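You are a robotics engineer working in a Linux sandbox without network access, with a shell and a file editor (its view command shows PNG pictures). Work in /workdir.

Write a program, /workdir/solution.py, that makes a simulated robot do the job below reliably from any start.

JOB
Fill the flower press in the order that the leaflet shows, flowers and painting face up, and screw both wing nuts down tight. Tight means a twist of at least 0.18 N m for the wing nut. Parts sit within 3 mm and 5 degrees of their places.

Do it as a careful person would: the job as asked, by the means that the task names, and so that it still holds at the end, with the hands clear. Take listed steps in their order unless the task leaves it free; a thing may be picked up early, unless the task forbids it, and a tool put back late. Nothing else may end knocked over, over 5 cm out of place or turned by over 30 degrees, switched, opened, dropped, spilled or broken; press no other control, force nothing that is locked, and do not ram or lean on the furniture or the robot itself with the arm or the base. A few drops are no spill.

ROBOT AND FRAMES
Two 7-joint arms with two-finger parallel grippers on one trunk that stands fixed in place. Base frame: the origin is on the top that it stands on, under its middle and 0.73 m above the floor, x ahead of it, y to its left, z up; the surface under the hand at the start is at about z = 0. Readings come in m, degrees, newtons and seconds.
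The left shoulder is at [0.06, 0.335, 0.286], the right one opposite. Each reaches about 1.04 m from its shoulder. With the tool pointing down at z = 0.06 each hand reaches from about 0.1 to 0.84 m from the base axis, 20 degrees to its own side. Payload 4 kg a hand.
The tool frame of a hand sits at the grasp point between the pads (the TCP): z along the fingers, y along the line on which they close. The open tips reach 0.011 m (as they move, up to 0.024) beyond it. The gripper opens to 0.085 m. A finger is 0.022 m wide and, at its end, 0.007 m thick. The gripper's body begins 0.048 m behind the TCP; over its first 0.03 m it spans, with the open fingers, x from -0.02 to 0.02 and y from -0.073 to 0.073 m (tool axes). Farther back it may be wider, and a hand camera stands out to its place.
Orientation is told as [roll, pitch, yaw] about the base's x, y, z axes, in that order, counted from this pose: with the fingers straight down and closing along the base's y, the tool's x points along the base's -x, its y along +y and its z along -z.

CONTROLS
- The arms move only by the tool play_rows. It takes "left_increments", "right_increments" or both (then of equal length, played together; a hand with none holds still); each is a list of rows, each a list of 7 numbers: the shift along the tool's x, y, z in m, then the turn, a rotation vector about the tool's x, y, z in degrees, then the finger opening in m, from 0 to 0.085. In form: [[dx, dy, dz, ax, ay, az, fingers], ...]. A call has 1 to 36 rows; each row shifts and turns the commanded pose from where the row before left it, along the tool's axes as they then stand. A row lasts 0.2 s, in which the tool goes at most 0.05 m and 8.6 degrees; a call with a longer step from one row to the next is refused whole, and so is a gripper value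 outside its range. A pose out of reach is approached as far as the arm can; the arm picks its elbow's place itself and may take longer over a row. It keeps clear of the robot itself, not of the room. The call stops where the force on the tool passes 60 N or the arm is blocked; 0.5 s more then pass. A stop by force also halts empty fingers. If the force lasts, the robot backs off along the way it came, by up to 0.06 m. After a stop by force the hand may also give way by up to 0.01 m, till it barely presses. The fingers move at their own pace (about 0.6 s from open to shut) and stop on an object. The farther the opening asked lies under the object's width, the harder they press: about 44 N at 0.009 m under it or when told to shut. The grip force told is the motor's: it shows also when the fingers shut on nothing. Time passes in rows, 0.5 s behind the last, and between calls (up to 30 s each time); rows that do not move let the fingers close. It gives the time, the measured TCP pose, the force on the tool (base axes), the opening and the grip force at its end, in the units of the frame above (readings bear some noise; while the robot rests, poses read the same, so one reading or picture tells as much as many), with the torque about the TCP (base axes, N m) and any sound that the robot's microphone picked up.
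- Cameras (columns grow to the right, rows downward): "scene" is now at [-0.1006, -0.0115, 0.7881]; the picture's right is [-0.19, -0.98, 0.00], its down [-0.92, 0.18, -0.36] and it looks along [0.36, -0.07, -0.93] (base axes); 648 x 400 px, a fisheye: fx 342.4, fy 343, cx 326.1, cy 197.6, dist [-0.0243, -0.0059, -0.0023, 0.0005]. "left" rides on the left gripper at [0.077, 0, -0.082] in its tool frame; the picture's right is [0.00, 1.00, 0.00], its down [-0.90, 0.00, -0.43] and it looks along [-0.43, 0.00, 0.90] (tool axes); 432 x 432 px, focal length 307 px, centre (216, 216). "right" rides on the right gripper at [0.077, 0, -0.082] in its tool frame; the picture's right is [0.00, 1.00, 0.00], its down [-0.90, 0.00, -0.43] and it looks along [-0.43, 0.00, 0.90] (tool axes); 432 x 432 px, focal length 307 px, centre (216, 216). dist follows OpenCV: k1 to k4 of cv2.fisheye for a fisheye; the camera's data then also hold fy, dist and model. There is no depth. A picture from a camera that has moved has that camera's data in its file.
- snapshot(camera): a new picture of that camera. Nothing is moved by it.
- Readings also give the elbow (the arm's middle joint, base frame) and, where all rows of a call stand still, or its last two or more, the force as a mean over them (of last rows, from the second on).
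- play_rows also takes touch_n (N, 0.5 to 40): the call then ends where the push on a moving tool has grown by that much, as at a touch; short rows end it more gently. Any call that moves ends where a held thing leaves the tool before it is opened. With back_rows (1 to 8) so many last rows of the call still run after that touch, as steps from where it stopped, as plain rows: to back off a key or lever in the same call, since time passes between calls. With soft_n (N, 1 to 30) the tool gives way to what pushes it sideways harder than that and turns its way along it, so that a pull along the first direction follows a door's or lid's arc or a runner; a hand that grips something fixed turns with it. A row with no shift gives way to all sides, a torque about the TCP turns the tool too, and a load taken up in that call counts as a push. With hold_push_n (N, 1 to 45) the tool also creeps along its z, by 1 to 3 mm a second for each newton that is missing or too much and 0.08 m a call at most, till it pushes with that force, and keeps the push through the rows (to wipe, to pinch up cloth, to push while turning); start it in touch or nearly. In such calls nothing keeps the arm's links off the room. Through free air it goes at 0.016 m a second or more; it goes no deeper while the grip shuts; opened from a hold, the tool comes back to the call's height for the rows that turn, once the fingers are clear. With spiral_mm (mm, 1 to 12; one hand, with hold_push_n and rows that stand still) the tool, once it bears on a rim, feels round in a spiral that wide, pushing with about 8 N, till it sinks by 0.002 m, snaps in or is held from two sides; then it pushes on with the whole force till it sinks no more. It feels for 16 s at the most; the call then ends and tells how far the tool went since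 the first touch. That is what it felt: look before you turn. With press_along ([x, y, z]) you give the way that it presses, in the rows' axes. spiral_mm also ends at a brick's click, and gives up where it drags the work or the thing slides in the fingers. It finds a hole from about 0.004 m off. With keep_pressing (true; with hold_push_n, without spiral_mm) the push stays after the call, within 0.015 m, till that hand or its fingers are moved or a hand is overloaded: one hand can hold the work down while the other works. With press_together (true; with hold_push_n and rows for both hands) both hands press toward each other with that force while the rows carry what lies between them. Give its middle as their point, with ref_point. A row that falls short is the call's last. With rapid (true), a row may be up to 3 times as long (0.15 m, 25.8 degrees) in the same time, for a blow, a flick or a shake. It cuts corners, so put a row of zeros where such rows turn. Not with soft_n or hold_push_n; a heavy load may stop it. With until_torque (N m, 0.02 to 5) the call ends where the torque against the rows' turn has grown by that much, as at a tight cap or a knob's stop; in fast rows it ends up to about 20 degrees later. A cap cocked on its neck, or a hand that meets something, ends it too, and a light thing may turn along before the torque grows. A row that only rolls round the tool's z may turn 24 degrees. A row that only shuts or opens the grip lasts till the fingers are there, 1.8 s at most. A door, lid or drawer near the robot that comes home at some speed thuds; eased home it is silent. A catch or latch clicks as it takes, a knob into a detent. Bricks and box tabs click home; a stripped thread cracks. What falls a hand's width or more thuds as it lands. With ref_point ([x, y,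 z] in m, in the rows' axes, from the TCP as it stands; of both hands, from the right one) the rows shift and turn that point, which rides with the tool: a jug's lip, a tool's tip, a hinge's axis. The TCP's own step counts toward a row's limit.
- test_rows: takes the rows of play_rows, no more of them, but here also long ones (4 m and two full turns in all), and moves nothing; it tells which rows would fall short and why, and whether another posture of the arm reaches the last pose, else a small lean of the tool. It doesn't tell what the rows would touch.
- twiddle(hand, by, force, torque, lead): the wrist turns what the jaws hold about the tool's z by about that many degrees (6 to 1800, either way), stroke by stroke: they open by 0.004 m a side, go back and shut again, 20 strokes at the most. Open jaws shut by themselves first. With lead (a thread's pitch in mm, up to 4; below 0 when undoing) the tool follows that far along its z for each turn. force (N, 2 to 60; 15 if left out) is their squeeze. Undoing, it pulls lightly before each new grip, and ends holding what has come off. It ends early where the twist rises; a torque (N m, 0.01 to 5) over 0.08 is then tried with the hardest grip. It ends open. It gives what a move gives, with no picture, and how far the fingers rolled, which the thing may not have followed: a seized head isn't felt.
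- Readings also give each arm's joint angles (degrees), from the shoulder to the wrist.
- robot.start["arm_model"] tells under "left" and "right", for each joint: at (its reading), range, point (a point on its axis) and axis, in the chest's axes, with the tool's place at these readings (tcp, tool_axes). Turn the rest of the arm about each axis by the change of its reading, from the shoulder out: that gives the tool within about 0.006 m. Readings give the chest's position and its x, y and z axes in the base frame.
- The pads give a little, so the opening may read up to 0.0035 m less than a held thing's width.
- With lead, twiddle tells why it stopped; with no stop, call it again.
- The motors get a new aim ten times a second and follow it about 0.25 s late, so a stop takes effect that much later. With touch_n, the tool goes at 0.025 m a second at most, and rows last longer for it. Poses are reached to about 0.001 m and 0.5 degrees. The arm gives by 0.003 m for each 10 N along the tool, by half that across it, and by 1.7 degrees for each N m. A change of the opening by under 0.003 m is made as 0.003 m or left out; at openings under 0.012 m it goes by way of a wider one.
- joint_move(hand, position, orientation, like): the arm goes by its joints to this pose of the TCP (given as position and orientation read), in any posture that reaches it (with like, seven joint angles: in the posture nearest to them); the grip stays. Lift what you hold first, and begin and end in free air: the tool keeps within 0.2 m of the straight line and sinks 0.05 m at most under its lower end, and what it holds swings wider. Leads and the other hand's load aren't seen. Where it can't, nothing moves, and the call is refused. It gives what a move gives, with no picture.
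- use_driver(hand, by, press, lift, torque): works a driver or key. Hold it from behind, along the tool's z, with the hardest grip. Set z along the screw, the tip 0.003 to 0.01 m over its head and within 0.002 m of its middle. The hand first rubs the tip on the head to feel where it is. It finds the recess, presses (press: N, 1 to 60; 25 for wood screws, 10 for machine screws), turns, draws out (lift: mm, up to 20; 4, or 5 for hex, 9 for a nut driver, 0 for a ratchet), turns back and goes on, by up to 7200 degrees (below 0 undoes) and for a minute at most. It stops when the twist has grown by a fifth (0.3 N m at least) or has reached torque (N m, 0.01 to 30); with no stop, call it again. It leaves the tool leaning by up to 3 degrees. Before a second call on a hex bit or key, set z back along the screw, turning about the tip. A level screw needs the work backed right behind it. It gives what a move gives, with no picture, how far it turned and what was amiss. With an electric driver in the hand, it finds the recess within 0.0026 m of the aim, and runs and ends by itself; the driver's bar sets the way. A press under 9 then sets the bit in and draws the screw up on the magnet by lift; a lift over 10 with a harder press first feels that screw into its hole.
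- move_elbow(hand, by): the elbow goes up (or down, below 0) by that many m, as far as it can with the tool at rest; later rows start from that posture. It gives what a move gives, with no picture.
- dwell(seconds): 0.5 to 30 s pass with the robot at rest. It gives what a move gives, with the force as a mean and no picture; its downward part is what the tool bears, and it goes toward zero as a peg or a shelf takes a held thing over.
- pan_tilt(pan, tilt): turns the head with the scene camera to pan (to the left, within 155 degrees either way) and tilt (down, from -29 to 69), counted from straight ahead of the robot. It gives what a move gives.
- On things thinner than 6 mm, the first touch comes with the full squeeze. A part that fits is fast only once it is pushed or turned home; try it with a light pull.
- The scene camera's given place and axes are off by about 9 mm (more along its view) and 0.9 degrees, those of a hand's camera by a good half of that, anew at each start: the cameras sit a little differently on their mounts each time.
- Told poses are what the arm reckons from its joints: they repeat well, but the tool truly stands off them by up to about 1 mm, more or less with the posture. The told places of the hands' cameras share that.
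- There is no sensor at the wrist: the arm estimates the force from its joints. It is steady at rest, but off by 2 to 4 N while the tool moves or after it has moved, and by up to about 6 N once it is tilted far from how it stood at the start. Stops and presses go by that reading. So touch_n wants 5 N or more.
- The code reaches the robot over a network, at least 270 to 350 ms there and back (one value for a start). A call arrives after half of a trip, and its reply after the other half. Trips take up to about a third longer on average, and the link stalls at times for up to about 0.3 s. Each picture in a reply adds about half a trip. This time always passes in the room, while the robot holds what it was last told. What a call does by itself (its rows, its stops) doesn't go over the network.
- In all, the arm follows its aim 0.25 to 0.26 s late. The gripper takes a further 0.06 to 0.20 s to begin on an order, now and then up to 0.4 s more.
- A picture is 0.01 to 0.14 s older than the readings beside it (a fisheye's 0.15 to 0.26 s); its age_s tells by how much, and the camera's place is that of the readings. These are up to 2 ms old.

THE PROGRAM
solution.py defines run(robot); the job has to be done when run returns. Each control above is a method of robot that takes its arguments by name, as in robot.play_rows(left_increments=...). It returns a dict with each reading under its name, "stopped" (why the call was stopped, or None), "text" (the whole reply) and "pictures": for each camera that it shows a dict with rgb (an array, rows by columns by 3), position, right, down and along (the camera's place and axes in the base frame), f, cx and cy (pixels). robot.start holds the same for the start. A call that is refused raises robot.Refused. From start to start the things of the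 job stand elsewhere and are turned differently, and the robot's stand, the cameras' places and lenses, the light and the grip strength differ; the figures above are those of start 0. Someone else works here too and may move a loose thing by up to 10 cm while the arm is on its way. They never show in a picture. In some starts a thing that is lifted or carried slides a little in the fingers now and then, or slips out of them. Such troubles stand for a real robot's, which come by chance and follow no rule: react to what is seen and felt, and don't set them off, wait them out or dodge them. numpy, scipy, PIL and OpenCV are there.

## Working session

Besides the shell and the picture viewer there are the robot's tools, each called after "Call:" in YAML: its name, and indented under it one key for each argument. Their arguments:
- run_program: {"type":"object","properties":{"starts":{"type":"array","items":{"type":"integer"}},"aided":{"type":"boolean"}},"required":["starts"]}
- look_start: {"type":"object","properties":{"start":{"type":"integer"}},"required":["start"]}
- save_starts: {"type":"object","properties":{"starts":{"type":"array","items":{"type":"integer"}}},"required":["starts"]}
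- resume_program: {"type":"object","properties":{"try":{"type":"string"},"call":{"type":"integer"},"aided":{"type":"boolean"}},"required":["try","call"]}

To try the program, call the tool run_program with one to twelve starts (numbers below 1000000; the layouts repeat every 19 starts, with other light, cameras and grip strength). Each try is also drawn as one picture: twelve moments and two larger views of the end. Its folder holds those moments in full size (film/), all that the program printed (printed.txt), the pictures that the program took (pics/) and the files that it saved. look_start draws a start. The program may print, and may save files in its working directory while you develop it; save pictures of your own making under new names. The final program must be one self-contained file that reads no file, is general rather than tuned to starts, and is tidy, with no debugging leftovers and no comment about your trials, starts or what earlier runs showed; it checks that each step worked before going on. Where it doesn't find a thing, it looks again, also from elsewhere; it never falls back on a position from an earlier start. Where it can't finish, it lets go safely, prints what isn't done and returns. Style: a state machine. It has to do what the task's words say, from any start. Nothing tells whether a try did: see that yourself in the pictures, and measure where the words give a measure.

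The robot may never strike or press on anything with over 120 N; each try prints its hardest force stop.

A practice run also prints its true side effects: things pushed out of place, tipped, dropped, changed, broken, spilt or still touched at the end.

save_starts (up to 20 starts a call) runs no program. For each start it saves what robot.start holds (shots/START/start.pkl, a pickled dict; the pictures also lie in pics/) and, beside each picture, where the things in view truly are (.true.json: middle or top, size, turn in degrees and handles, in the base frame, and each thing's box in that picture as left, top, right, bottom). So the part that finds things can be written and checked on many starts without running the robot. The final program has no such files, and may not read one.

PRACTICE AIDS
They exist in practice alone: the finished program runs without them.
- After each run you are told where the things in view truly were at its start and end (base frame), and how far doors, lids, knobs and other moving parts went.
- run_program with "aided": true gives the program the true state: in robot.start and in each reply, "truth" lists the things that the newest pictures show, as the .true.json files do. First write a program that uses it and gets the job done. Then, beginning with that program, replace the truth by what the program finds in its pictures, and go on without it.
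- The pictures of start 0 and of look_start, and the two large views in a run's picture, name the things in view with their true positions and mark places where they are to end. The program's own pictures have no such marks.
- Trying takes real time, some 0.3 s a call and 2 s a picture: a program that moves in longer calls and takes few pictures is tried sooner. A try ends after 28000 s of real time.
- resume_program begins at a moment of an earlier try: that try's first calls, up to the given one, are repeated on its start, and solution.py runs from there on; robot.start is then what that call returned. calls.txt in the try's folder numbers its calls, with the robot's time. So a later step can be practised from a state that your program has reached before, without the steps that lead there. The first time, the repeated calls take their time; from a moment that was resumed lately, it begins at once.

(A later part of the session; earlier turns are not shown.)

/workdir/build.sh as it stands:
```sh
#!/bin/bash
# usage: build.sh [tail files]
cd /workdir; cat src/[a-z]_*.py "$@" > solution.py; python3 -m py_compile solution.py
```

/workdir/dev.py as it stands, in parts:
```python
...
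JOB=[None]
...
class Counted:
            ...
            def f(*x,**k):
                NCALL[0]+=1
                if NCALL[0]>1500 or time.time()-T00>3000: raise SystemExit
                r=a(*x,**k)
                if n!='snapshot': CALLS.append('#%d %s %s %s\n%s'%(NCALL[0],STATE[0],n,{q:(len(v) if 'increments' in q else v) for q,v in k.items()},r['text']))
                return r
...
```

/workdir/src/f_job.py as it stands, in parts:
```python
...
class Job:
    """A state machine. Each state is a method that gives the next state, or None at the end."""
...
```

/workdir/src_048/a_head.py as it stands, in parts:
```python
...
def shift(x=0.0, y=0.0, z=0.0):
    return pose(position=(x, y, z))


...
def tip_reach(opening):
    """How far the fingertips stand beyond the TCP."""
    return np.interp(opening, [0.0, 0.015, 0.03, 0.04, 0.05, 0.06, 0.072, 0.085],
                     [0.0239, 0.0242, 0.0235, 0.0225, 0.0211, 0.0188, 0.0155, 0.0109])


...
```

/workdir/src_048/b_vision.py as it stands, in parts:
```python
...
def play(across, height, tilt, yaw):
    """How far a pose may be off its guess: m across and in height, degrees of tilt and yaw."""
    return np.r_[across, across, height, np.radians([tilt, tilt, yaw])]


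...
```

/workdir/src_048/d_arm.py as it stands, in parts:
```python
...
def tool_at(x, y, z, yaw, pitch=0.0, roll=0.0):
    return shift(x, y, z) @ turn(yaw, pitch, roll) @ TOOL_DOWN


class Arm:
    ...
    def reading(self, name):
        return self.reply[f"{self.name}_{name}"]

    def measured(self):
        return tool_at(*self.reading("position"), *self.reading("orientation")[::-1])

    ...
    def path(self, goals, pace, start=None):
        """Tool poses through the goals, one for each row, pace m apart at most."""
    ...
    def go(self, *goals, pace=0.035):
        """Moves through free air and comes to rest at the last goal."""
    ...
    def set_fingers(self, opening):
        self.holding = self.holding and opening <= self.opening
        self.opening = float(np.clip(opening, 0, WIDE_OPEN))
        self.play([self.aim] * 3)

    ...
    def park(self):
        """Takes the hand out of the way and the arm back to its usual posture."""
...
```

View /workdir/v/m.png

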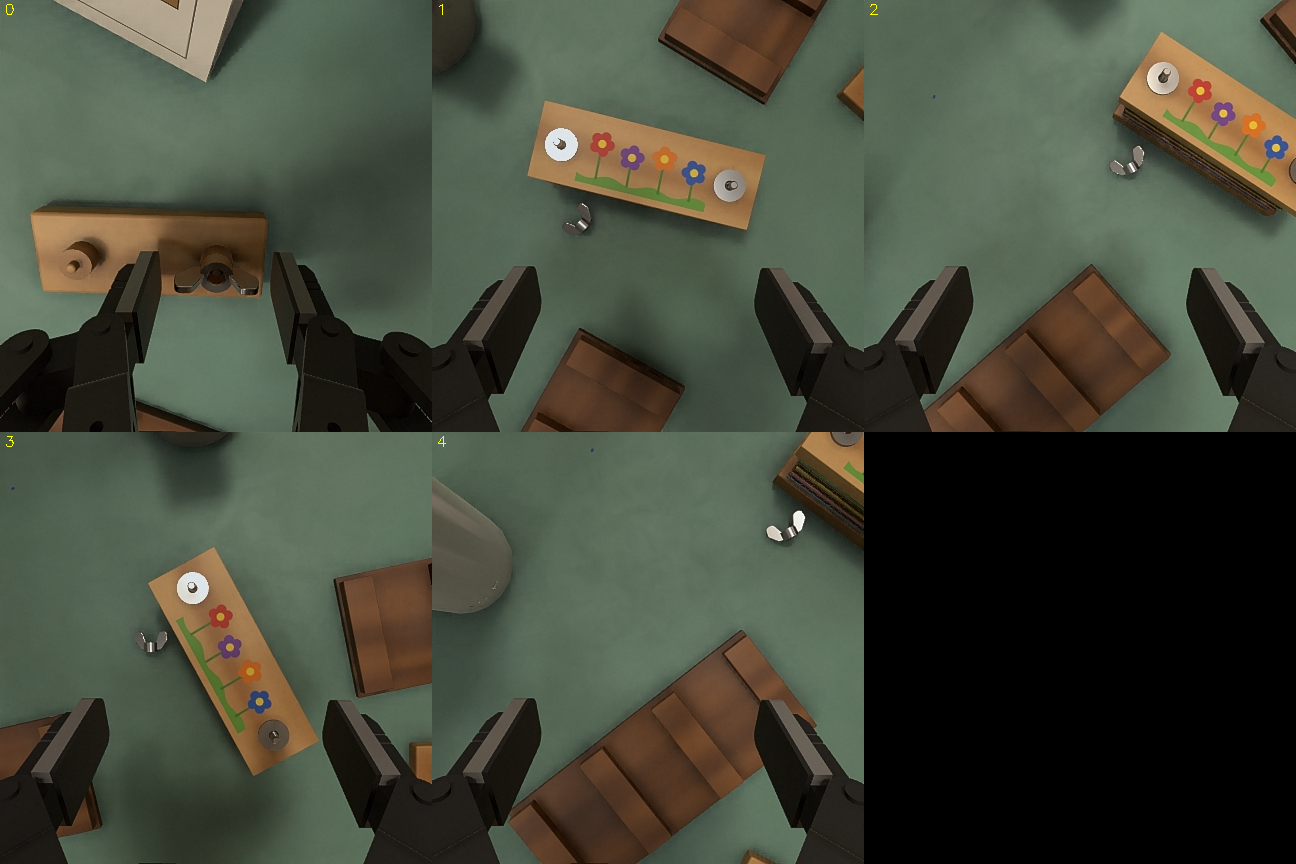

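```bash
cd /workdir; ls -t x*.py | head -20; for f in x10.py x11.py x12.py; do echo "## $f"; cat $f | head -50; done; ls runs | sed -n '1,200p' | grep -E "^03[3-9]|^040"; for r in runs/03[4-9]* runs/040*; do echo "== $r"; tail -8 $r/printed.txt | cut -c1-200; done
```

```text
x13.py
x12.py
x11.py
x9.py
x10.py
x8.py
x7.py
x6h.py
x6.py
x5.py
x4.py
x3.py
x2.py
x1.py
## x10.py

def run(robot):
    c=Counted(robot); JOB[0]=j=Job(c); a=j.arms[1]; b=j.arms[0]; b.park()
    c=(.412,-.105); yaw=139-180
    a.go(tool_at(*c,.12,yaw))
    def rd(): return 'z%.1f F%.0f w%.1f f%.0f'%(a.reading('position')[2]*1e3,a.reading('force')[2],a.reading('grip_width')*1e3,a.reading('finger_force'))
    for pitch in (0,20,45):
      for ov in (6,4.5,3.7,3,2.4,1.8,1.2):
        t=tool_at(c[0],c[1],.011,yaw,pitch)
        T0=max([t@shift(s*.011,0,-tip_reach(.056)) for s in((-1,1) if pitch else (0,))],key=lambda f:f[2,3]); T=raised(T0,-ov/1e3)
        a.opening=.063; a.go(raised(T0,.012)); a.play(a.path([T],.005)+[T]*3); o='p%d ov%.1f '%(pitch,(T0[2,3]-a.reading('position')[2])*1e3)+rd()
        a.set_fingers(.052); print(o,'|',rd()); a.set_fingers(.063)
    a.go(raised(T0,.1))
## x11.py

_leave=Job.leave_nut
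DONE=[]
def leave_nut(self):
    DONE.append(self.on_bolt); r=_leave(self)
    if len(DONE) in (2,3):
        self.on_bolt=DONE[len(DONE)-2]; self.steps=[NUT]; self.troubles=0; NOTES.append('!!! RECHECK'); return self.plan_turning
    return r
Job.leave_nut=leave_nut
## x12.py

_np=Job.note_placed
def note_placed(self):
    r=_np(self); self.steps=[]; return r
Job.note_placed=note_placed
033_start1
033_start10
033_start6
034_start6
035_start6
036_start6
037_start6
038_start6
039_start6
040_start1
040_start10
040_start6
== runs/034_start6
26.0->0 | z26.6 F2 w30.4 f0 | z26.6 F2 w0.0 f16 | z41.3 F0 w0.0 f16 [[0.33, -0.264, 0.001]]
25.0->0 | z25.7 F2 w29.9 f0 | z25.8 F3 w0.0 f10 | z40.3 F1 w0.0 f16 [[0.33, -0.264, 0.001]]
24.5->19 | z24.5 F1 w29.9 f0 | z25.8 F2 w19.1 f0 | z39.9 F-1 w18.9 f0 [[0.33, -0.265, 0.001]]
24.0->0 | z23.8 F2 w29.9 f0 | z25.8 F3 w0.0 f10 | z39.7 F-0 w0.0 f17 [[0.329, -0.265, 0.001]]
23.0->0 | z23.6 F4 w29.9 f0 | z25.7 F6 w0.0 f10 | z37.2 F-0 w0.0 f16 [[0.33, -0.264, 0.001]]
21.0->0 | z23.6 F6 w29.9 f0 | z25.7 F8 w0.0 f10 | z35.9 F0 w0.0 f16 [[0.33, -0.264, 0.001]]
== runs/035_start6
    try: before(j); j.run(); after(j)
         ~~~~~~^^^
  File "solution.py", line 2017, in before
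    a.play(a.path([raised(T0,.002)],.005)+[raised(T0,.002)]*3); a.set_fingers(.034); a.look(); c=(washer() or [c])[0]; a.go(raised(T0,.015))
                                                                                                                       ~~~~^^^^^^^^^^^^^^^^^
  File "solution.py", line 1043, in go
    raise Trouble(f"the {self.name} arm doesn't reach its goal")
<run_path>.Trouble: the left arm doesn't reach its goal
== runs/036_start6
  File "solution.py", line 2018, in run
    if abs(cam[2,2])<.5 and b.reaches([t]): b.go(raised(t,.0)); b.look(); break
                                            ~~~~^^^^^^^^^^^^^^
  File "solution.py", line 1040, in go
    raise Trouble(stopped)
<run_path>.Trouble: stopped in row 3 (left hand): the arm was blocked (hand on the other arm); the commanded pose is now the measured one
== runs/037_start6
p20 ov2.1 z31.2 F-0 w63.3 f0 | z31.3 F-0 w55.9 f19
p45 ov7.3 z25.4 F-1 w63.3 f0 | z25.6 F-1 w55.9 f18
p45 ov5.4 z27.3 F-1 w63.3 f0 | z27.3 F-1 w55.9 f19
p45 ov5.0 z27.7 F-2 w63.3 f0 | z27.9 F-2 w55.9 f19
p45 ov3.8 z28.9 F-2 w63.3 f0 | z29.0 F-2 w55.9 f19
p45 ov3.4 z29.3 F-1 w63.3 f0 | z29.4 F-1 w55.9 f19
p45 ov3.3 z29.4 F-1 w63.3 f0 | z29.5 F-1 w55.9 f19
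p45 ov2.1 z30.6 F-0 w63.3 f0 | z30.7 F0 w55.9 f19
== runs/038_start6
0| z24.9 F2 w30.4 f0 |25.5: z25.0 F2 w25.5 f0 |22.0: z25.0 F2 w22.3 f0 | z39.0 F-1 w22.3 f0 []
-2| z23.5 F4 w30.4 f0 |25.5: z23.8 F5 w25.5 f0 |22.0: z24.0 F5 w21.6 f0 | z39.2 F-2 w21.6 f0 []
0| z24.6 F3 w29.7 f0 |25.0: z24.6 F3 w24.8 f0 |21.5: z24.6 F3 w21.6 f0 | z39.7 F0 w21.6 f0 []
-2| z23.6 F4 w29.7 f0 |24.5: z23.9 F4 w23.9 f0 |21.0: z24.0 F4 w20.5 f0 | z39.4 F-1 w20.7 f0 []
0| z24.5 F2 w29.7 f0 |22.5: z24.5 F2 w22.8 f0 | z39.0 F0 w22.8 f0 []
-2| z23.3 F4 w29.7 f0 |22.0: z24.1 F5 w20.5 f1 | z39.0 F-0 w23.2 f0 []
-4| z23.3 F8 w30.4 f1 |26.0: z23.6 F6 w26.0 f0 |22.5: z23.9 F6 w22.3 f0 |19.0: z23.9 F7 w19.6 f0 | z35.4 F-0 w19.1 f0 []
== runs/039_start6
    try: before(j); j.run(); after(j)
         ~~~~~~^^^
  File "solution.py", line 2012, in before
    a.opening=.03; a.go(raised(T0,.07)); w=washer()
                   ~~~~^^^^^^^^^^^^^^^^
  File "solution.py", line 1043, in go
    raise Trouble(f"the {self.name} arm doesn't reach its goal")
<run_path>.Trouble: the left arm doesn't reach its goal
== runs/040_start1
carry_ring: the bolt can't be looked at
carry_ring: the bolt can't be looked at
carry_ring: the bolt can't be looked at
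carry_ring: the bolt can't be looked at
carry_ring: the bolt can't be looked at
carry_ring: the bolt can't be looked at
carry_ring: the bolt can't be looked at
Not done: washer, washer, wing nut, wing nut
== runs/040_start10
recover: the right arm doesn't reach its goal
recover: the right arm doesn't reach its goal
recover: the right arm doesn't reach its goal
recover: the right arm doesn't reach its goal
recover: the right arm doesn't reach its goal
recover: the right arm doesn't reach its goal
recover: the right arm doesn't reach its goal
Not done: wing nut, wing nut
== runs/040_start6
carry_ring: the wing nut can't be made out in the fingers
carry_ring: the wing nut can't be made out in the fingers
carry_ring: the press isn't where it was
carry_ring: the wing nut can't be made out in the fingers
carry_ring: the wing nut can't be made out in the fingers
carry_ring: the wing nut can't be made out in the fingers
put_back: the part has slipped out of the fingers
Not done: wing nut, wing nut
```

```bash
cd /workdir; cat x9.py x8.py | cut -c1-220; for r in 034 038; do echo == $r; cat runs/${r}_start6/printed.txt | cut -c1-170 | head -40; done; cat runs/037_start6/printed.txt | head -30; grep -A14 "slipped" runs/033_start6/notes.txt | cut -c1-140
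```

```text
def before(j):
    a=j.grip.arm; R=j.robot
    def washer():
        T=R.snapshot(camera=a.name)['truth']; T=T['things'] if isinstance(T,dict) else T
        return [t['centre'] for t in T if 'washer' in t['name'] and not .015<t['centre'][2]<.026 and t['centre'][2]<.045]
    yaw=150; c=washer()[0]
    def rd(): return 'z%.1f F%.0f w%.1f f%.0f'%(a.reading('position')[2]*1e3,a.reading('force')[2],a.reading('grip_width')*1e3,a.reading('finger_force'))
    a.opening=.03; a.go(raised(a.aim,.03),tool_at(c[0],c[1],.125,yaw))
    for dz,steps in ((0,(.0255,.022)),(-.002,(.0255,.022)),(0,(.025,.0215)),(-.002,(.0245,.021)),(0,(.0225,)),(-.002,(.022,)),(-.004,(.026,.0225,.019))):
        for _ in range(4):
            T0=tool_at(c[0],c[1],.024,yaw)
            a.opening=.03; a.go(raised(T0,.07)); w=washer()
            if w and np.hypot(w[0][0]-c[0],w[0][1]-c[1])<.001: break
            if not w: a.go(raised(T0,.2)); w=washer()
            print('moved',w); c=w[0]
        a.go(raised(T0,.015)); T=raised(T0,dz)
        a.play(a.path([T],.005)+[T]*3); o='%.0f| '%(dz*1e3)+rd()+str(washer())
        for to in steps: a.set_fingers(to); o+=' |%.1f: '%(to*1e3)+rd()
        a.play(a.path([raised(T0,.03)],.005)+[raised(T0,.03)]*3); o+=' | '+rd(); w=washer(); print(o,w)
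        a.play(a.path([raised(T0,.001)],.005)+[raised(T0,.001)]*3); a.set_fingers(.034); c=(washer() or [c])[0]; a.go(raised(T0,.015))
    raise SystemExit

def run(robot):
    c=Counted(robot); JOB[0]=j=Job(c); j.read_leaflet()
    T=robot.snapshot(camera='scene')['truth']; T=T['things'] if isinstance(T,dict) else T
    t=[t for t in T if t['name']=='flower press base'][0]
    j.press=shift(*t['centre'][:2],.016)@turn(t['yaw']); j.layers=j.steps[:9]; j.steps=[NUT]
    _r=Arm.reaches; why=[]
    def reaches(self,goals):
        ok=_r(self,goals)
        if not ok: why.append([l for l in CALLS[-1].split('\n') if 'short' in l or 'row' in l][-1][:0]+CALLS[-1].split('\n',1)[1][:400])
        return ok
    Arm.reaches=reaches; W=open('why.txt','w')
    for b in BOLTS:
        j.grip=Grip(j.arms[0],np.eye(4),shift(b),0); j.on_bolt=shift(b,0,.049); why.clear(); o=''
        try:
            j.plan_turning(); a=j.turning.arm; h=j.other(a); o+='%s n%d'%(a.name[0],len(why))
            o+=' span %d j7 %.0f'%(j.turning.span,a.reading('joint angles')[6]); j.roll_to(min(180,j.turning.span)); j.steady_press()
            o+=' %s n%d'%(np.round(h.coordinates(h.aim,h.twist(h.aim))[3:]).astype(int) if j.turning.way_out else 'NONE',len(why))
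            j.roll_to(j.turning.span); j.roll_to(0); j.roll_to(min(180,j.turning.span)); o+=' swept F%.0f'%np.abs(h.reading('force')).max()
            j.withdraw_stop(); j.finish()
        except Exception as e:
            o+=' !!%r'%e; W.write('\n'.join(why)); open('replies.txt','w').write('\n'.join(CALLS)); print(o); return
        print(o); W.write('\n'.join(why)+'\n=====\n')
    open('replies.txt','w').write('\n'.join(CALLS)); open('notes.txt','w').write('\n'.join(NOTES)+'\n')
== 034
26.0->0 | z26.6 F2 w30.4 f0 | z26.6 F2 w0.0 f16 | z41.3 F0 w0.0 f16 [[0.33, -0.264, 0.001]]
25.0->0 | z25.7 F2 w29.9 f0 | z25.8 F3 w0.0 f10 | z40.3 F1 w0.0 f16 [[0.33, -0.264, 0.001]]
24.5->19 | z24.5 F1 w29.9 f0 | z25.8 F2 w19.1 f0 | z39.9 F-1 w18.9 f0 [[0.33, -0.265, 0.001]]
24.0->0 | z23.8 F2 w29.9 f0 | z25.8 F3 w0.0 f10 | z39.7 F-0 w0.0 f17 [[0.329, -0.265, 0.001]]
23.0->0 | z23.6 F4 w29.9 f0 | z25.7 F6 w0.0 f10 | z37.2 F-0 w0.0 f16 [[0.33, -0.264, 0.001]]
21.0->0 | z23.6 F6 w29.9 f0 | z25.7 F8 w0.0 f10 | z35.9 F0 w0.0 f16 [[0.33, -0.264, 0.001]]
== 038
0| z24.9 F2 w30.4 f0 |25.5: z25.0 F2 w25.5 f0 |22.0: z25.0 F2 w22.3 f0 | z39.0 F-1 w22.3 f0 []
-2| z23.5 F4 w30.4 f0 |25.5: z23.8 F5 w25.5 f0 |22.0: z24.0 F5 w21.6 f0 | z39.2 F-2 w21.6 f0 []
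0| z24.6 F3 w29.7 f0 |25.0: z24.6 F3 w24.8 f0 |21.5: z24.6 F3 w21.6 f0 | z39.7 F0 w21.6 f0 []
-2| z23.6 F4 w29.7 f0 |24.5: z23.9 F4 w23.9 f0 |21.0: z24.0 F4 w20.5 f0 | z39.4 F-1 w20.7 f0 []
0| z24.5 F2 w29.7 f0 |22.5: z24.5 F2 w22.8 f0 | z39.0 F0 w22.8 f0 []
-2| z23.3 F4 w29.7 f0 |22.0: z24.1 F5 w20.5 f1 | z39.0 F-0 w23.2 f0 []
-4| z23.3 F8 w30.4 f1 |26.0: z23.6 F6 w26.0 f0 |22.5: z23.9 F6 w22.3 f0 |19.0: z23.9 F7 w19.6 f0 | z35.4 F-0 w19.1 f0 []
p0 ov7.8 z22.9 F-0 w63.3 f0 | z23.1 F1 w55.9 f20
p0 ov6.0 z24.7 F1 w63.3 f0 | z24.9 F1 w55.9 f20
p0 ov5.4 z25.3 F-1 w63.3 f0 | z25.3 F-2 w55.9 f19
p0 ov4.4 z26.3 F1 w63.3 f0 | z26.4 F-2 w55.9 f19
p0 ov3.9 z26.8 F-2 w63.3 f0 | z26.9 F-1 w55.9 f18
p0 ov3.7 z27.0 F-1 w63.3 f0 | z27.0 F-1 w55.9 f19
p0 ov2.8 z27.9 F0 w63.3 f0 | z27.9 F0 w55.9 f19
p20 ov7.3 z26.0 F-0 w63.3 f0 | z26.0 F-1 w55.9 f19
p20 ov5.7 z27.6 F-1 w63.3 f0 | z27.7 F-1 w55.9 f19
p20 ov5.6 z27.7 F-0 w63.3 f0 | z27.8 F-0 w55.9 f19
p20 ov4.8 z28.5 F-1 w63.3 f0 | z28.7 F-1 w55.9 f19
p20 ov3.3 z30.0 F-1 w63.3 f0 | z30.1 F-0 w55.9 f19
p20 ov3.0 z30.3 F0 w63.3 f0 | z30.3 F1 w55.9 f19
p20 ov2.1 z31.2 F-0 w63.3 f0 | z31.3 F-0 w55.9 f19
p45 ov7.3 z25.4 F-1 w63.3 f0 | z25.6 F-1 w55.9 f18
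p45 ov5.4 z27.3 F-1 w63.3 f0 | z27.3 F-1 w55.9 f19
p45 ov5.0 z27.7 F-2 w63.3 f0 | z27.9 F-2 w55.9 f19
p45 ov3.8 z28.9 F-2 w63.3 f0 | z29.0 F-2 w55.9 f19
p45 ov3.4 z29.3 F-1 w63.3 f0 | z29.4 F-1 w55.9 f19
p45 ov3.3 z29.4 F-1 w63.3 f0 | z29.5 F-1 w55.9 f19
p45 ov2.1 z30.6 F-0 w63.3 f0 | z30.7 F0 w55.9 f19
!!! carry_ring: Lost('the part has slipped out of the fingers')
613 c339 carry_ring [95:96] [ 228.2 -224.    15.3] y164.3 s0.0 hold [ 5.8 -0.2 19. ] y-179.7 s15.7
616 c341 recover [96:96] 
618 c344 survey_press [96:97] [ 226.8 -223.9   14.5] y164.5 s0.0
618 c344 go_on [97:97] 
629 c350 find_part [97:99] 
629 c351 plan [99:99] washer [ 330.2 -264.3    2.2] y-0.0 s0.0 left pitch 0 cost 1.0
636 c356 approach [99:101] [ 329.9 -264.6    1.7] y-0.0 s0.1
!!! take: Trouble('a finger has met something beside the washer')
641 c358 take [101:101] w 0.0363 f 0.0 hold [ 0.   0.  21.8] y-60.0 s0.0
645 c360 recover [101:101] 
645 c360 go_on [101:101] 
654 c366 find_part [101:103] 
654 c367 plan [103:103] washer [ 330.  -264.     3.5] y-0.0 s0.0 left pitch 0 cost 1.0
661 c372 approach [103:105] [ 329.9 -264.6    2. ] y-0.0 s0.0
```

```bash
cd /workdir; cat > x14.py <<'E'

def run(robot):
    c=Counted(robot); JOB[0]=j=Job(c); a=j.arms[0]; j.arms[1].park()
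    c.pan_tilt(pan=20,tilt=54)
    def truth(name,cam=None):
        out=[]
        for cam in ('left','scene'):
            T=robot.snapshot(camera=cam)['truth']; T=T['things'] if isinstance(T,dict) else T
            out=[t for t in T if name in t['name'] and t['centre'][1]>0]
            if out: return out[0]
    def rd(): return 'z%.1f F%.0f w%.1f f%.0f'%(a.reading('position')[2]*1e3,a.reading('force')[2],a.reading('grip_width')*1e3,a.reading('finger_force'))
    def slow(T,p=.005): a.play(a.path([T],p)+[T]*3)
    p=[.377,.096]; a.opening=.037; yaw=17
    a.go(tool_at(*p,.12,yaw)); a.go(tool_at(*p,.0365,yaw)); a.set_fingers(.019); print('peg',rd()); a.go(tool_at(*p,.12,yaw))
    p=[.42,.28]; a.go(tool_at(*p,.12,yaw)); a.go(tool_at(*p,.026,yaw)); a.set_fingers(.04); a.go(tool_at(*p,.1,yaw))
    t=truth('washer'); print(t); p=t['centre'][:2]; yaw=0
    for pitch in (20,40,60,0):
      def tool(p,z):
        t=tool_at(p[0],p[1],z,yaw,pitch)
        return max([t@shift(s*.011,0,-tip_reach(.023)) for s in((-1,1) if pitch else (0,))],key=lambda f:f[2,3])
      for dz in (.0003,-.0007,-.003,'push'):
        try:
          a.opening=.031; a.go(tool(p,.07)); t=truth('washer')
          if t: p=t['centre'][:2]
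          a.go(tool(p,.012)); slow(tool(p,.0003 if dz=='push' else dz)); o='p%d %s nominal %.1f: '%(pitch,dz,tool(p,0)[2,3]*1e3)+rd()
          if dz=='push':
              for w in (.031,.026,.019):
                  a.opening=w; a.reply=c.play_rows(left_increments=[[0]*6+[w]]*4,hold_push_n=15); o+=' | '+rd()
              a.aim=a.measured()
          else: a.set_fingers(.019); o+=' | '+rd()
          slow(tool(p,.02)); t=truth('washer'); print(o,'| up',rd(),t and (t['centre'],t['tilt']))
          slow(tool(p,.002)); a.set_fingers(.034); a.go(tool(p,.02))
        except Trouble as e: print(pitch,dz,e)
    a.go(tool(p,.1))
E
./build.sh dev.py x14.py
```

```text
(no output)
```

Call:
run_program:
  starts: [0]
  aided: true

```text
start 0: the program ran to its end; ended at 236 s after 151 calls; force stops 0; side effects: none; picture: runs/049_start0/film.png
truly, at the start (base frame, m): flower press base middle [0.294, -0.053, 0.034], turned 75.0 degrees; daisy blotter middle [0.222, 0.18, 0.018], turned -10.0 degrees; corrugated pad middle [0.246, -0.199, 0.018], turned -5.0 degrees; fern blotter middle [0.249, 0.337, 0.018], turned -10.0 degrees; corrugated pad middle [0.239, -0.279, 0.018], turned -5.0 degrees; pansy blotter middle [0.208, 0.101, 0.018], turned -10.0 degrees; corrugated pad middle [0.232, -0.358, 0.018], turned -5.0 degrees; poppy blotter middle [0.235, 0.258, 0.018], turned -10.0 degrees; corrugated pad middle [0.225, -0.438, 0.018], turned -5.0 degrees; painted top board middle [0.425, -0.031, 0.006], turned 93.0 degrees; steel washer middle [0.377, 0.096, 0.022], turned 107.0 degrees; steel washer middle [0.362, -0.328, 0.022], turned 124.0 degrees; wing nut middle [0.359, 0.153, 0.03], turned 107.0 degrees; wing nut middle [0.395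, -0.378, 0.03], turned 124.0 degrees; peg block middle [0.368, 0.125, 0.013], turned -73.0 degrees; leaflet middle [0.62, -0.113, 0.133], turned -88.0 degrees
truly, at the end (base frame, m): flower press base middle [0.294, -0.053, 0.034], turned 75.0 degrees; daisy blotter middle [0.222, 0.18, 0.018], turned -10.0 degrees; corrugated pad middle [0.246, -0.199, 0.018], turned -5.0 degrees; fern blotter middle [0.249, 0.337, 0.018], turned -10.0 degrees; corrugated pad middle [0.239, -0.279, 0.018], turned -5.0 degrees; pansy blotter middle [0.208, 0.101, 0.018], turned -10.0 degrees; corrugated pad middle [0.232, -0.358, 0.018], turned -5.0 degrees; poppy blotter middle [0.235, 0.258, 0.018], turned -10.0 degrees; corrugated pad middle [0.225, -0.438, 0.018], turned -5.0 degrees; painted top board middle [0.425, -0.031, 0.006], turned 93.0 degrees; steel washer middle [0.416, 0.281, 0.001], turned 112.0 degrees; peg block middle [0.368, 0.125, 0.013], turned -73.0 degrees; drying rest middle [0.228, 0.219, 0.008], turned -100.0 degrees; rim ring middle [0.363, -0.675, 0.007], turned -90.0 degrees; picture card middle [0.348, -0.82, 0.055], turned -90.0 degrees; picture card middle [0.398, -0.82, 0.055], turned -90.0 degrees
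peg z36.7 F0 w22.8 f17
{'name': 'steel washer', 'centre': [0.419, 0.279, 0.001], 'size': [0.023, 0.023, 0.002], 'yaw': 107.0, 'tilt': 0, 'foot_top_z': [0.0, 0.002]}
p20 0.0003 nominal 26.2: z26.7 F2 w30.8 f0 | z26.9 F2 w20.9 f17 | up z46.5 F1 w20.9 f17 ([0.418, 0.278, 0.021], 0)
p20 -0.0007 nominal 26.2: z25.7 F1 w31.6 f0 | z26.1 F3 w21.1 f16 | up z46.2 F0 w21.1 f17 ([0.417, 0.28, 0.021], 0)
p20 -0.003 nominal 26.2: z25.6 F8 w31.2 f1 | z26.2 F8 w21.1 f21 | up z43.3 F-0 w21.1 f21 ([0.416, 0.28, 0.018], 0)
p20 push nominal 26.2: z27.0 F1 w30.8 f0 | z25.5 F15 w31.2 f1 | z25.8 F16 w26.5 f2 | z26.1 F16 w21.1 f17 | up z39.9 F0 w21.1 f21 ([0.414, 0.28, 0.015], 1)
p40 0.0003 nominal 25.3: z25.5 F2 w30.8 f0 | z25.5 F2 w21.1 f16 | up z45.5 F2 w21.1 f21 ([0.416, 0.28, 0.021], 0)
p40 -0.0007 nominal 25.3: z25.0 F0 w30.8 f0 | z25.9 F3 w21.1 f21 | up z46.3 F-0 w21.1 f21 ([0.416, 0.28, 0.022], 0)
p40 -0.003 nominal 25.3: z24.9 F5 w30.8 f0 | z25.4 F6 w21.1 f20 | up z43.7 F0 w21.1 f20 ([0.415, 0.28, 0.019], 0)
p40 push nominal 25.3: z24.9 F3 w31.2 f0 | z24.9 F14 w31.6 f1 | z25.1 F14 w26.5 f3 | z25.3 F17 w21.1 f20 | up z38.7 F2 w21.1 f20 ([0.413, 0.28, 0.014], 0)
60 0.0003 stopped in row 2 (left hand): the arm was blocked (forearm on something outside); the commanded pose is now the measured one
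60 -0.0007 stopped in row 3 (left hand): the arm was blocked (forearm on something outside); the commanded pose is now the measured one
60 -0.003 stopped in row 2 (left hand): the arm was blocked; the commanded pose is now the measured one
60 push stopped in row 2 (left hand): the arm was blocked (forearm on something outside); the commanded pose is now the measured one
p0 0.0003 nominal 23.8: z23.9 F-1 w31.2 f0 | z25.7 F4 w19.2 f0 | up z43.3 F-1 w19.2 f0 ([0.416, 0.28, 0.001], 0)
p0 -0.0007 nominal 23.8: z23.3 F-2 w31.2 f0 | z25.4 F6 w19.6 f1 | up z43.5 F-0 w19.2 f0 ([0.416, 0.281, 0.001], 0)
p0 -0.003 nominal 23.8: z23.2 F9 w31.6 f1 | z25.6 F14 w17.2 f3 | up z34.3 F-1 w19.6 f0 ([0.415, 0.281, 0.001], 0)
p0 push nominal 23.8: z23.9 F-1 w31.6 f0 | z23.3 F16 w28.8 f3 | z23.5 F15 w25.6 f4 | z26.0 F-1 w19.6 f0 | up z44.1 F-1 w19.6 f0 ([0.416, 0.281, 0.001], 0)
```

```bash
cd /workdir && cat build.sh && wc -l src/*.py && cat src/e_plan.py
```

```text
#!/bin/bash
# usage: build.sh [tail files]
cd /workdir; cat src/[a-z]_*.py "$@" > solution.py; python3 -m py_compile solution.py
   206 src/a_head.py
   296 src/b_vision.py
    68 src/c_calib.py
   275 src/c_find.py
    49 src/c_leaflet.py
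   248 src/d_arm.py
   201 src/e_plan.py
   773 src/f_job.py
  2116 total


# ---------------------------------------------------------------- planning

CARRY_HEIGHT = 0.105        # of a carried part's underside
WING_OPENING, OVER_WINGS = 0.034, 0.013
BOLT_ROOM = 0.16            # that a hand needs between a bolt and a shoulder's column
EASY_AREA, EASY_HEADING = ((0.33, -0.15), (0.41, 0.15)), 130
STOP_HEIGHT = 0.038         # of the fingertips that keep the press from turning
PITCHES = (-24, -16, -8, 0, 8, 16, 22, 28)
LEANS = ((-20, 0), (-32, 0), (-20, -25), (-20, 25), (0, -35), (0, 35), (35, 0), (50, 0))    # pitch, roll
HAND_SWEEP = ((0.026, 0.0), (0.034, 0.02), (0.04, 0.04), (0.056, 0.06), (0.07, 0.078), (0.103, 0.092),
              (0.103, 0.12), (0.103, 0.15), (0.065, 0.19), (0.065, 0.24), (0.065, 0.3))     # radius, height


@dataclass
class Grip:
    arm: Arm
    hold: np.ndarray        # the tool's pose in the part's frame
    target: np.ndarray      # the part's place, in the frame of the press
    cost: float

    @property
    def bolt(self):
        return self.target[0, 3]


@dataclass
class Turning:
    arm: Arm
    end: float              # the tool's yaw at the end of each stroke
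    span: float             # how far it can roll back from there
    stroke: float = 0.0     # how far the wings stand from there
    way_out: tuple = ()     # the other hand's way back from its stand as a stop
    tight: bool = False


def easy_place(press):
    """The nearest frame of the press at which one hand can well hold it while the other turns a nut."""
    x, y = np.clip(press[:2, 3], *EASY_AREA)
    return shift(x, y, press[2, 3]) @ turn(heading(press) + (EASY_HEADING - heading(press) + 90) % 180 - 90)


def slides(press, wanted, room):
    """Ways over the bare table, as frames of the base, that end at or near the wanted frame; the best first."""
    outline = np.vstack([face_points(BASE.size), face_points((0.03, BASE.size[1] + 0.036))])
    direct = np.r_[(wanted - press)[:2, 3], nearest_turn(heading(wanted) - heading(press), 0)]
    steps, offered = np.linspace(-0.09, 0.09, 13), np.zeros((1, 3))
    offsets = itertools.product(steps, steps, range(-45, 46, 15))
    for offset in sorted(offsets, key=lambda offset: np.linalg.norm(np.divide(offset, (0.05, 0.05, 30)))):
        move = direct + offset
        way = [shift(x, y) @ press @ turn(yaw) for x, y, yaw in np.linspace(0, move, 11)]
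        if (not (np.abs(offered - move) < (0.02, 0.02, 14)).all(1).any()
                and all(room(apply(frame, outline)) > 0.008 for frame in way[::-1])):
            offered = np.vstack([offered, move])
            yield way


def over_nut(nut, yaw, clearance):
    """The upright tool pose with the shut fingertips this far above a nut's hub."""
    return tool_at(*nut[:2, 3], nut[2, 3] + clearance + tip_reach(0), yaw)


def sweeps(arm, nut, obstacles):
    """The ways for this arm to turn a nut, each with its cost and tool poses from a stroke's middle to both ends."""
    bearing = arm.bearing(over_nut(nut, 0, 0))
    for span, middle in itertools.product((195, 165, 135), range(75, 315, 10)):
        backs = span * np.array([0.5, 0.25, 0, 0.25, 0.5, 0.75, 1])
        end = bearing + arm.side * middle - span / 2
        tools = [over_nut(nut, end + back, 0.002) for back in backs]
        cost = max(arm.strain(tool, middle + arm.side * (back - span / 2)) + crowding(tool, WING_OPENING, obstacles)
                   for tool, back in zip(tools, backs))
        if np.isfinite(cost):
            yield cost + abs(middle - 150) / 100 + (195 - span) / 15, Turning(arm, end, span), tools


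def swept_by_hand(nut):
    """Points round the room that a hand takes up while it turns this nut."""
    return np.vstack([circle_edge(nut[:3, 3] + height * UP, radius, FACE_EDGE, "").point
                      for radius, height in HAND_SWEEP])


def stop_poses(arm, board, bolt, obstacles):
    """Leaning poses at which the shut fingers stand where the press would swing, with their costs."""
    far_end = board @ turn(0 if bolt > 0 else 180) @ shift(-0.07)
    press = apply(far_end, [[x, TOP.size[1] / 2, z] for x in np.arange(-0.012, 0.1, 0.004)
                            for z in np.arange(-0.018, 0.001, 0.002)])
    for yaw, lean in itertools.product(range(0, 360, 20), LEANS):
        tools = (tool_at(*apply(far_end, [0, aside, 0])[:2], STOP_HEIGHT, yaw, *lean) @ shift(z=-tip_reach(0))
                 for aside in np.arange(0.036, 0.056, 0.002))
        tool = next((tool for tool in tools if min(box.distance(press) for box in finger_boxes(tool, 0))), None)
        if tool is not None and np.isfinite(arm.strain(tool)):
            room = clearance(tool, 0, obstacles)
            if room > 0.008 and hand_boxes(tool, 0)[-2].corners()[:, 2].min() > STOP_HEIGHT:
                yield arm.strain(tool) + 0.02 / room + 2 * tool[:2, 2] @ [0, arm.side], tool


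def stops(arm, board, bolt, leaflet):
    """Ways for this arm to go and stand as a stop for the press, with their costs; the best first."""
    base = at_height(board, BASE.size[2])
    far_nut = circle_edge((-bolt, 0, BOLT_LENGTH + 0.008), NUT.size[1] / 2, FACE_EDGE, "").point
    obstacles = np.vstack([leaflet, swept_by_hand(base @ shift(bolt, 0, NUT_SEAT)), apply(base, far_nut)])
    for cost, tool in sorted(stop_poses(arm, board, bolt, obstacles), key=lambda option: option[0]):
        way = [raised(tool, 0.03) @ shift(z=-0.08), raised(tool, 0.03), tool]
        if all(clearance(each, 0, obstacles) > 0.005 for each in arm.path(way, 0.03, arm.parking)):
            yield cost, way


def holds_on(kind, part, tried):
    """Tool poses, in the part's frame, for taking the part across its width, with what each costs.

    The fingers reach as far down as there is room, so that the part stays in them if it slides.
    """
    width, thickness = kind.size[1:]
    fallen = has_fallen(kind, part)
    room = 0.0 if fallen else {TOP: -0.001, BASE: -0.009, NUT: 0.002}.get(kind, 0.0085)
    pitches = (0,) if fallen and kind is WASHER else PITCHES if kind in (*SHEETS, TOP) else PITCHES[3:]
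    alongs = (0, -0.025, 0.025, -0.045, 0.045) if kind is TOP or (kind in SHEETS and (fallen or tried)) else (0,)
    for along, yaw, pitch in itertools.product(alongs, range(0, 360, 30 if kind is WASHER else 180), pitches):
        corner = FINGER_HALF_WIDTH * np.sin(np.radians(abs(pitch)))
        aside = min(0.0004 * pitch, 0.006) if kind is WASHER else 0.0      # it sits near the pads' lower corners
        tips = turn(yaw) @ tool_at(along - aside, 0, corner - thickness - room, 0, pitch)
        yield (abs(pitch - (0 if fallen else 6)) / (30 if pitch > 0 and not fallen else 18) + 45 * abs(along),
               tips @ shift(z=-tip_reach(width)))


def tips_below(kind, hold):
    """How far the fingertips stand out below a part that is held like this."""
    corners = [[x, side * kind.size[1] / 2, tip_reach(kind.size[1])]
               for x in (-FINGER_HALF_WIDTH, FINGER_HALF_WIDTH) for side in (-1, 1)]
    return max(0.0, -kind.size[2] - apply(hold, corners)[:, 2].min())


def side_looks(grip, kind, placed, press, model):
    """Tool poses, one to either side of the press, at which the camera sees past the held part."""
    arm, looks = grip.arm, []
    along = levelled(placed @ grip.hold @ TOOL_DOWN)[:3, :3]

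    def merit(part):
        view = arm.view.moved_to(part @ grip.hold, kind.size[1])
        outline = model(apply(inverse(press), view.eye))
        seen = view.sees(apply(press, outline.point), [slab(part, kind.size, 0.003)], border=12)
        bolts = [seen[outline.label == label].mean() for label in ("bolt+", "bolt-") if label in outline.label]
        return min(bolts) + seen.mean() - 0.15 * arm.strain(view.tool) - 6 * part[2, 3]

    for side in (1, -1):
        parts = [at_height(shift(*along @ [back, side * aside, 0]) @ placed, height + kind.size[2])
                 for back in np.arange(-0.03, 0.08, 0.015) for aside in (0.07, 0.085, 0.1)
                 for height in (CARRY_HEIGHT, CARRY_HEIGHT + 0.025)]
        parts = [part for part in parts if np.isfinite(arm.strain(part @ grip.hold))
                 and column_room(apply(part, face_points(kind.size))) > COLUMN_ROOM]
        best = [part @ grip.hold for part in sorted(parts, key=merit, reverse=True)[:12:3]]
        looks += itertools.islice((tool for tool in best if arm.reaches([tool])), 1)
    return sorted(looks, key=lambda look: apart(look, arm.aim))


def camera_over(tool, place):
    """The tool pose, shifted level till its camera stands over this x, y."""
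    return shift(*(place[:2] - (tool @ CAMERA_IN_TOOL)[:2, 3])) @ tool


def over_part(arm, kind, part, hold):
    """The tool pose for a last look at a part before it is taken."""
    tool = part @ hold
    tool = at_height(tool, max(tool[2, 3] + (0.075 if kind in RINGS else 0.09), 0.115))
    return arm.kept_clear(camera_over(tool, part[:3, 3]) if kind in RINGS else tool)


def bolt_looks(arm, tool, tip):
    """Pairs of poses, turned like the tool, that show a bolt's tip from opposite sides, with their costs."""
    def cost(look):
        view = arm.view.moved_to(look, arm.opening)
        ring = Box(look, (-0.018, -0.017, -0.005), (0.018, 0.017, 0.03))
        return arm.strain(look) if view.sees(tip[None], [ring], border=25)[0] else np.inf

    for yaw, away in itertools.product(range(0, 180, 30), (0.055, 0.04)):
        aside = levelled(tool)[:3, :3] @ apply(turn(yaw), [0, away, 0])
        pair = [arm.kept_clear(camera_over(tool, tip + side * aside)) for side in (1, -1)]
        askew = np.linalg.norm(np.mean([(look @ CAMERA_IN_TOOL)[:2, 3] for look in pair], 0) - tip[:2])
        yield (sum(map(cost, pair)) / 4 + 60 * askew - 20 * apart(*pair) + min(yaw, 180 - yaw) / 300,
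               sorted(pair, key=lambda look: apart(look, arm.aim)))


def clearance(tool, opening, obstacles):
    return min(box.distance(obstacles) for box in hand_boxes(tool, opening))


def crowding(tool, opening, obstacles):
    """0 where the hand keeps well clear of these points, more the nearer it comes."""
    return 3 * max(0.0, 1 - clearance(tool, opening, obstacles) / 0.015)


def vantages(arm, place, distance):
    """Tool poses from which the camera looks down on this place, with what each costs."""
    for twist, pitch in itertools.product(range(0, 281, 20), (0, 12, 24)):
        tool = arm.twisted(*place[:2], 0, twist, pitch)
        camera = tool @ CAMERA_IN_TOOL
        eye = place - distance * camera[:3, :3] @ unit(np.array([0, -0.15, 1]))
        tool = shift(*(eye - camera[:3, 3])) @ tool
        turning = abs(arm.twist(tool) - arm.twist(arm.aim))
        yield arm.strain(tool) + turning / 300 + (24 - pitch) / 100, tool
```

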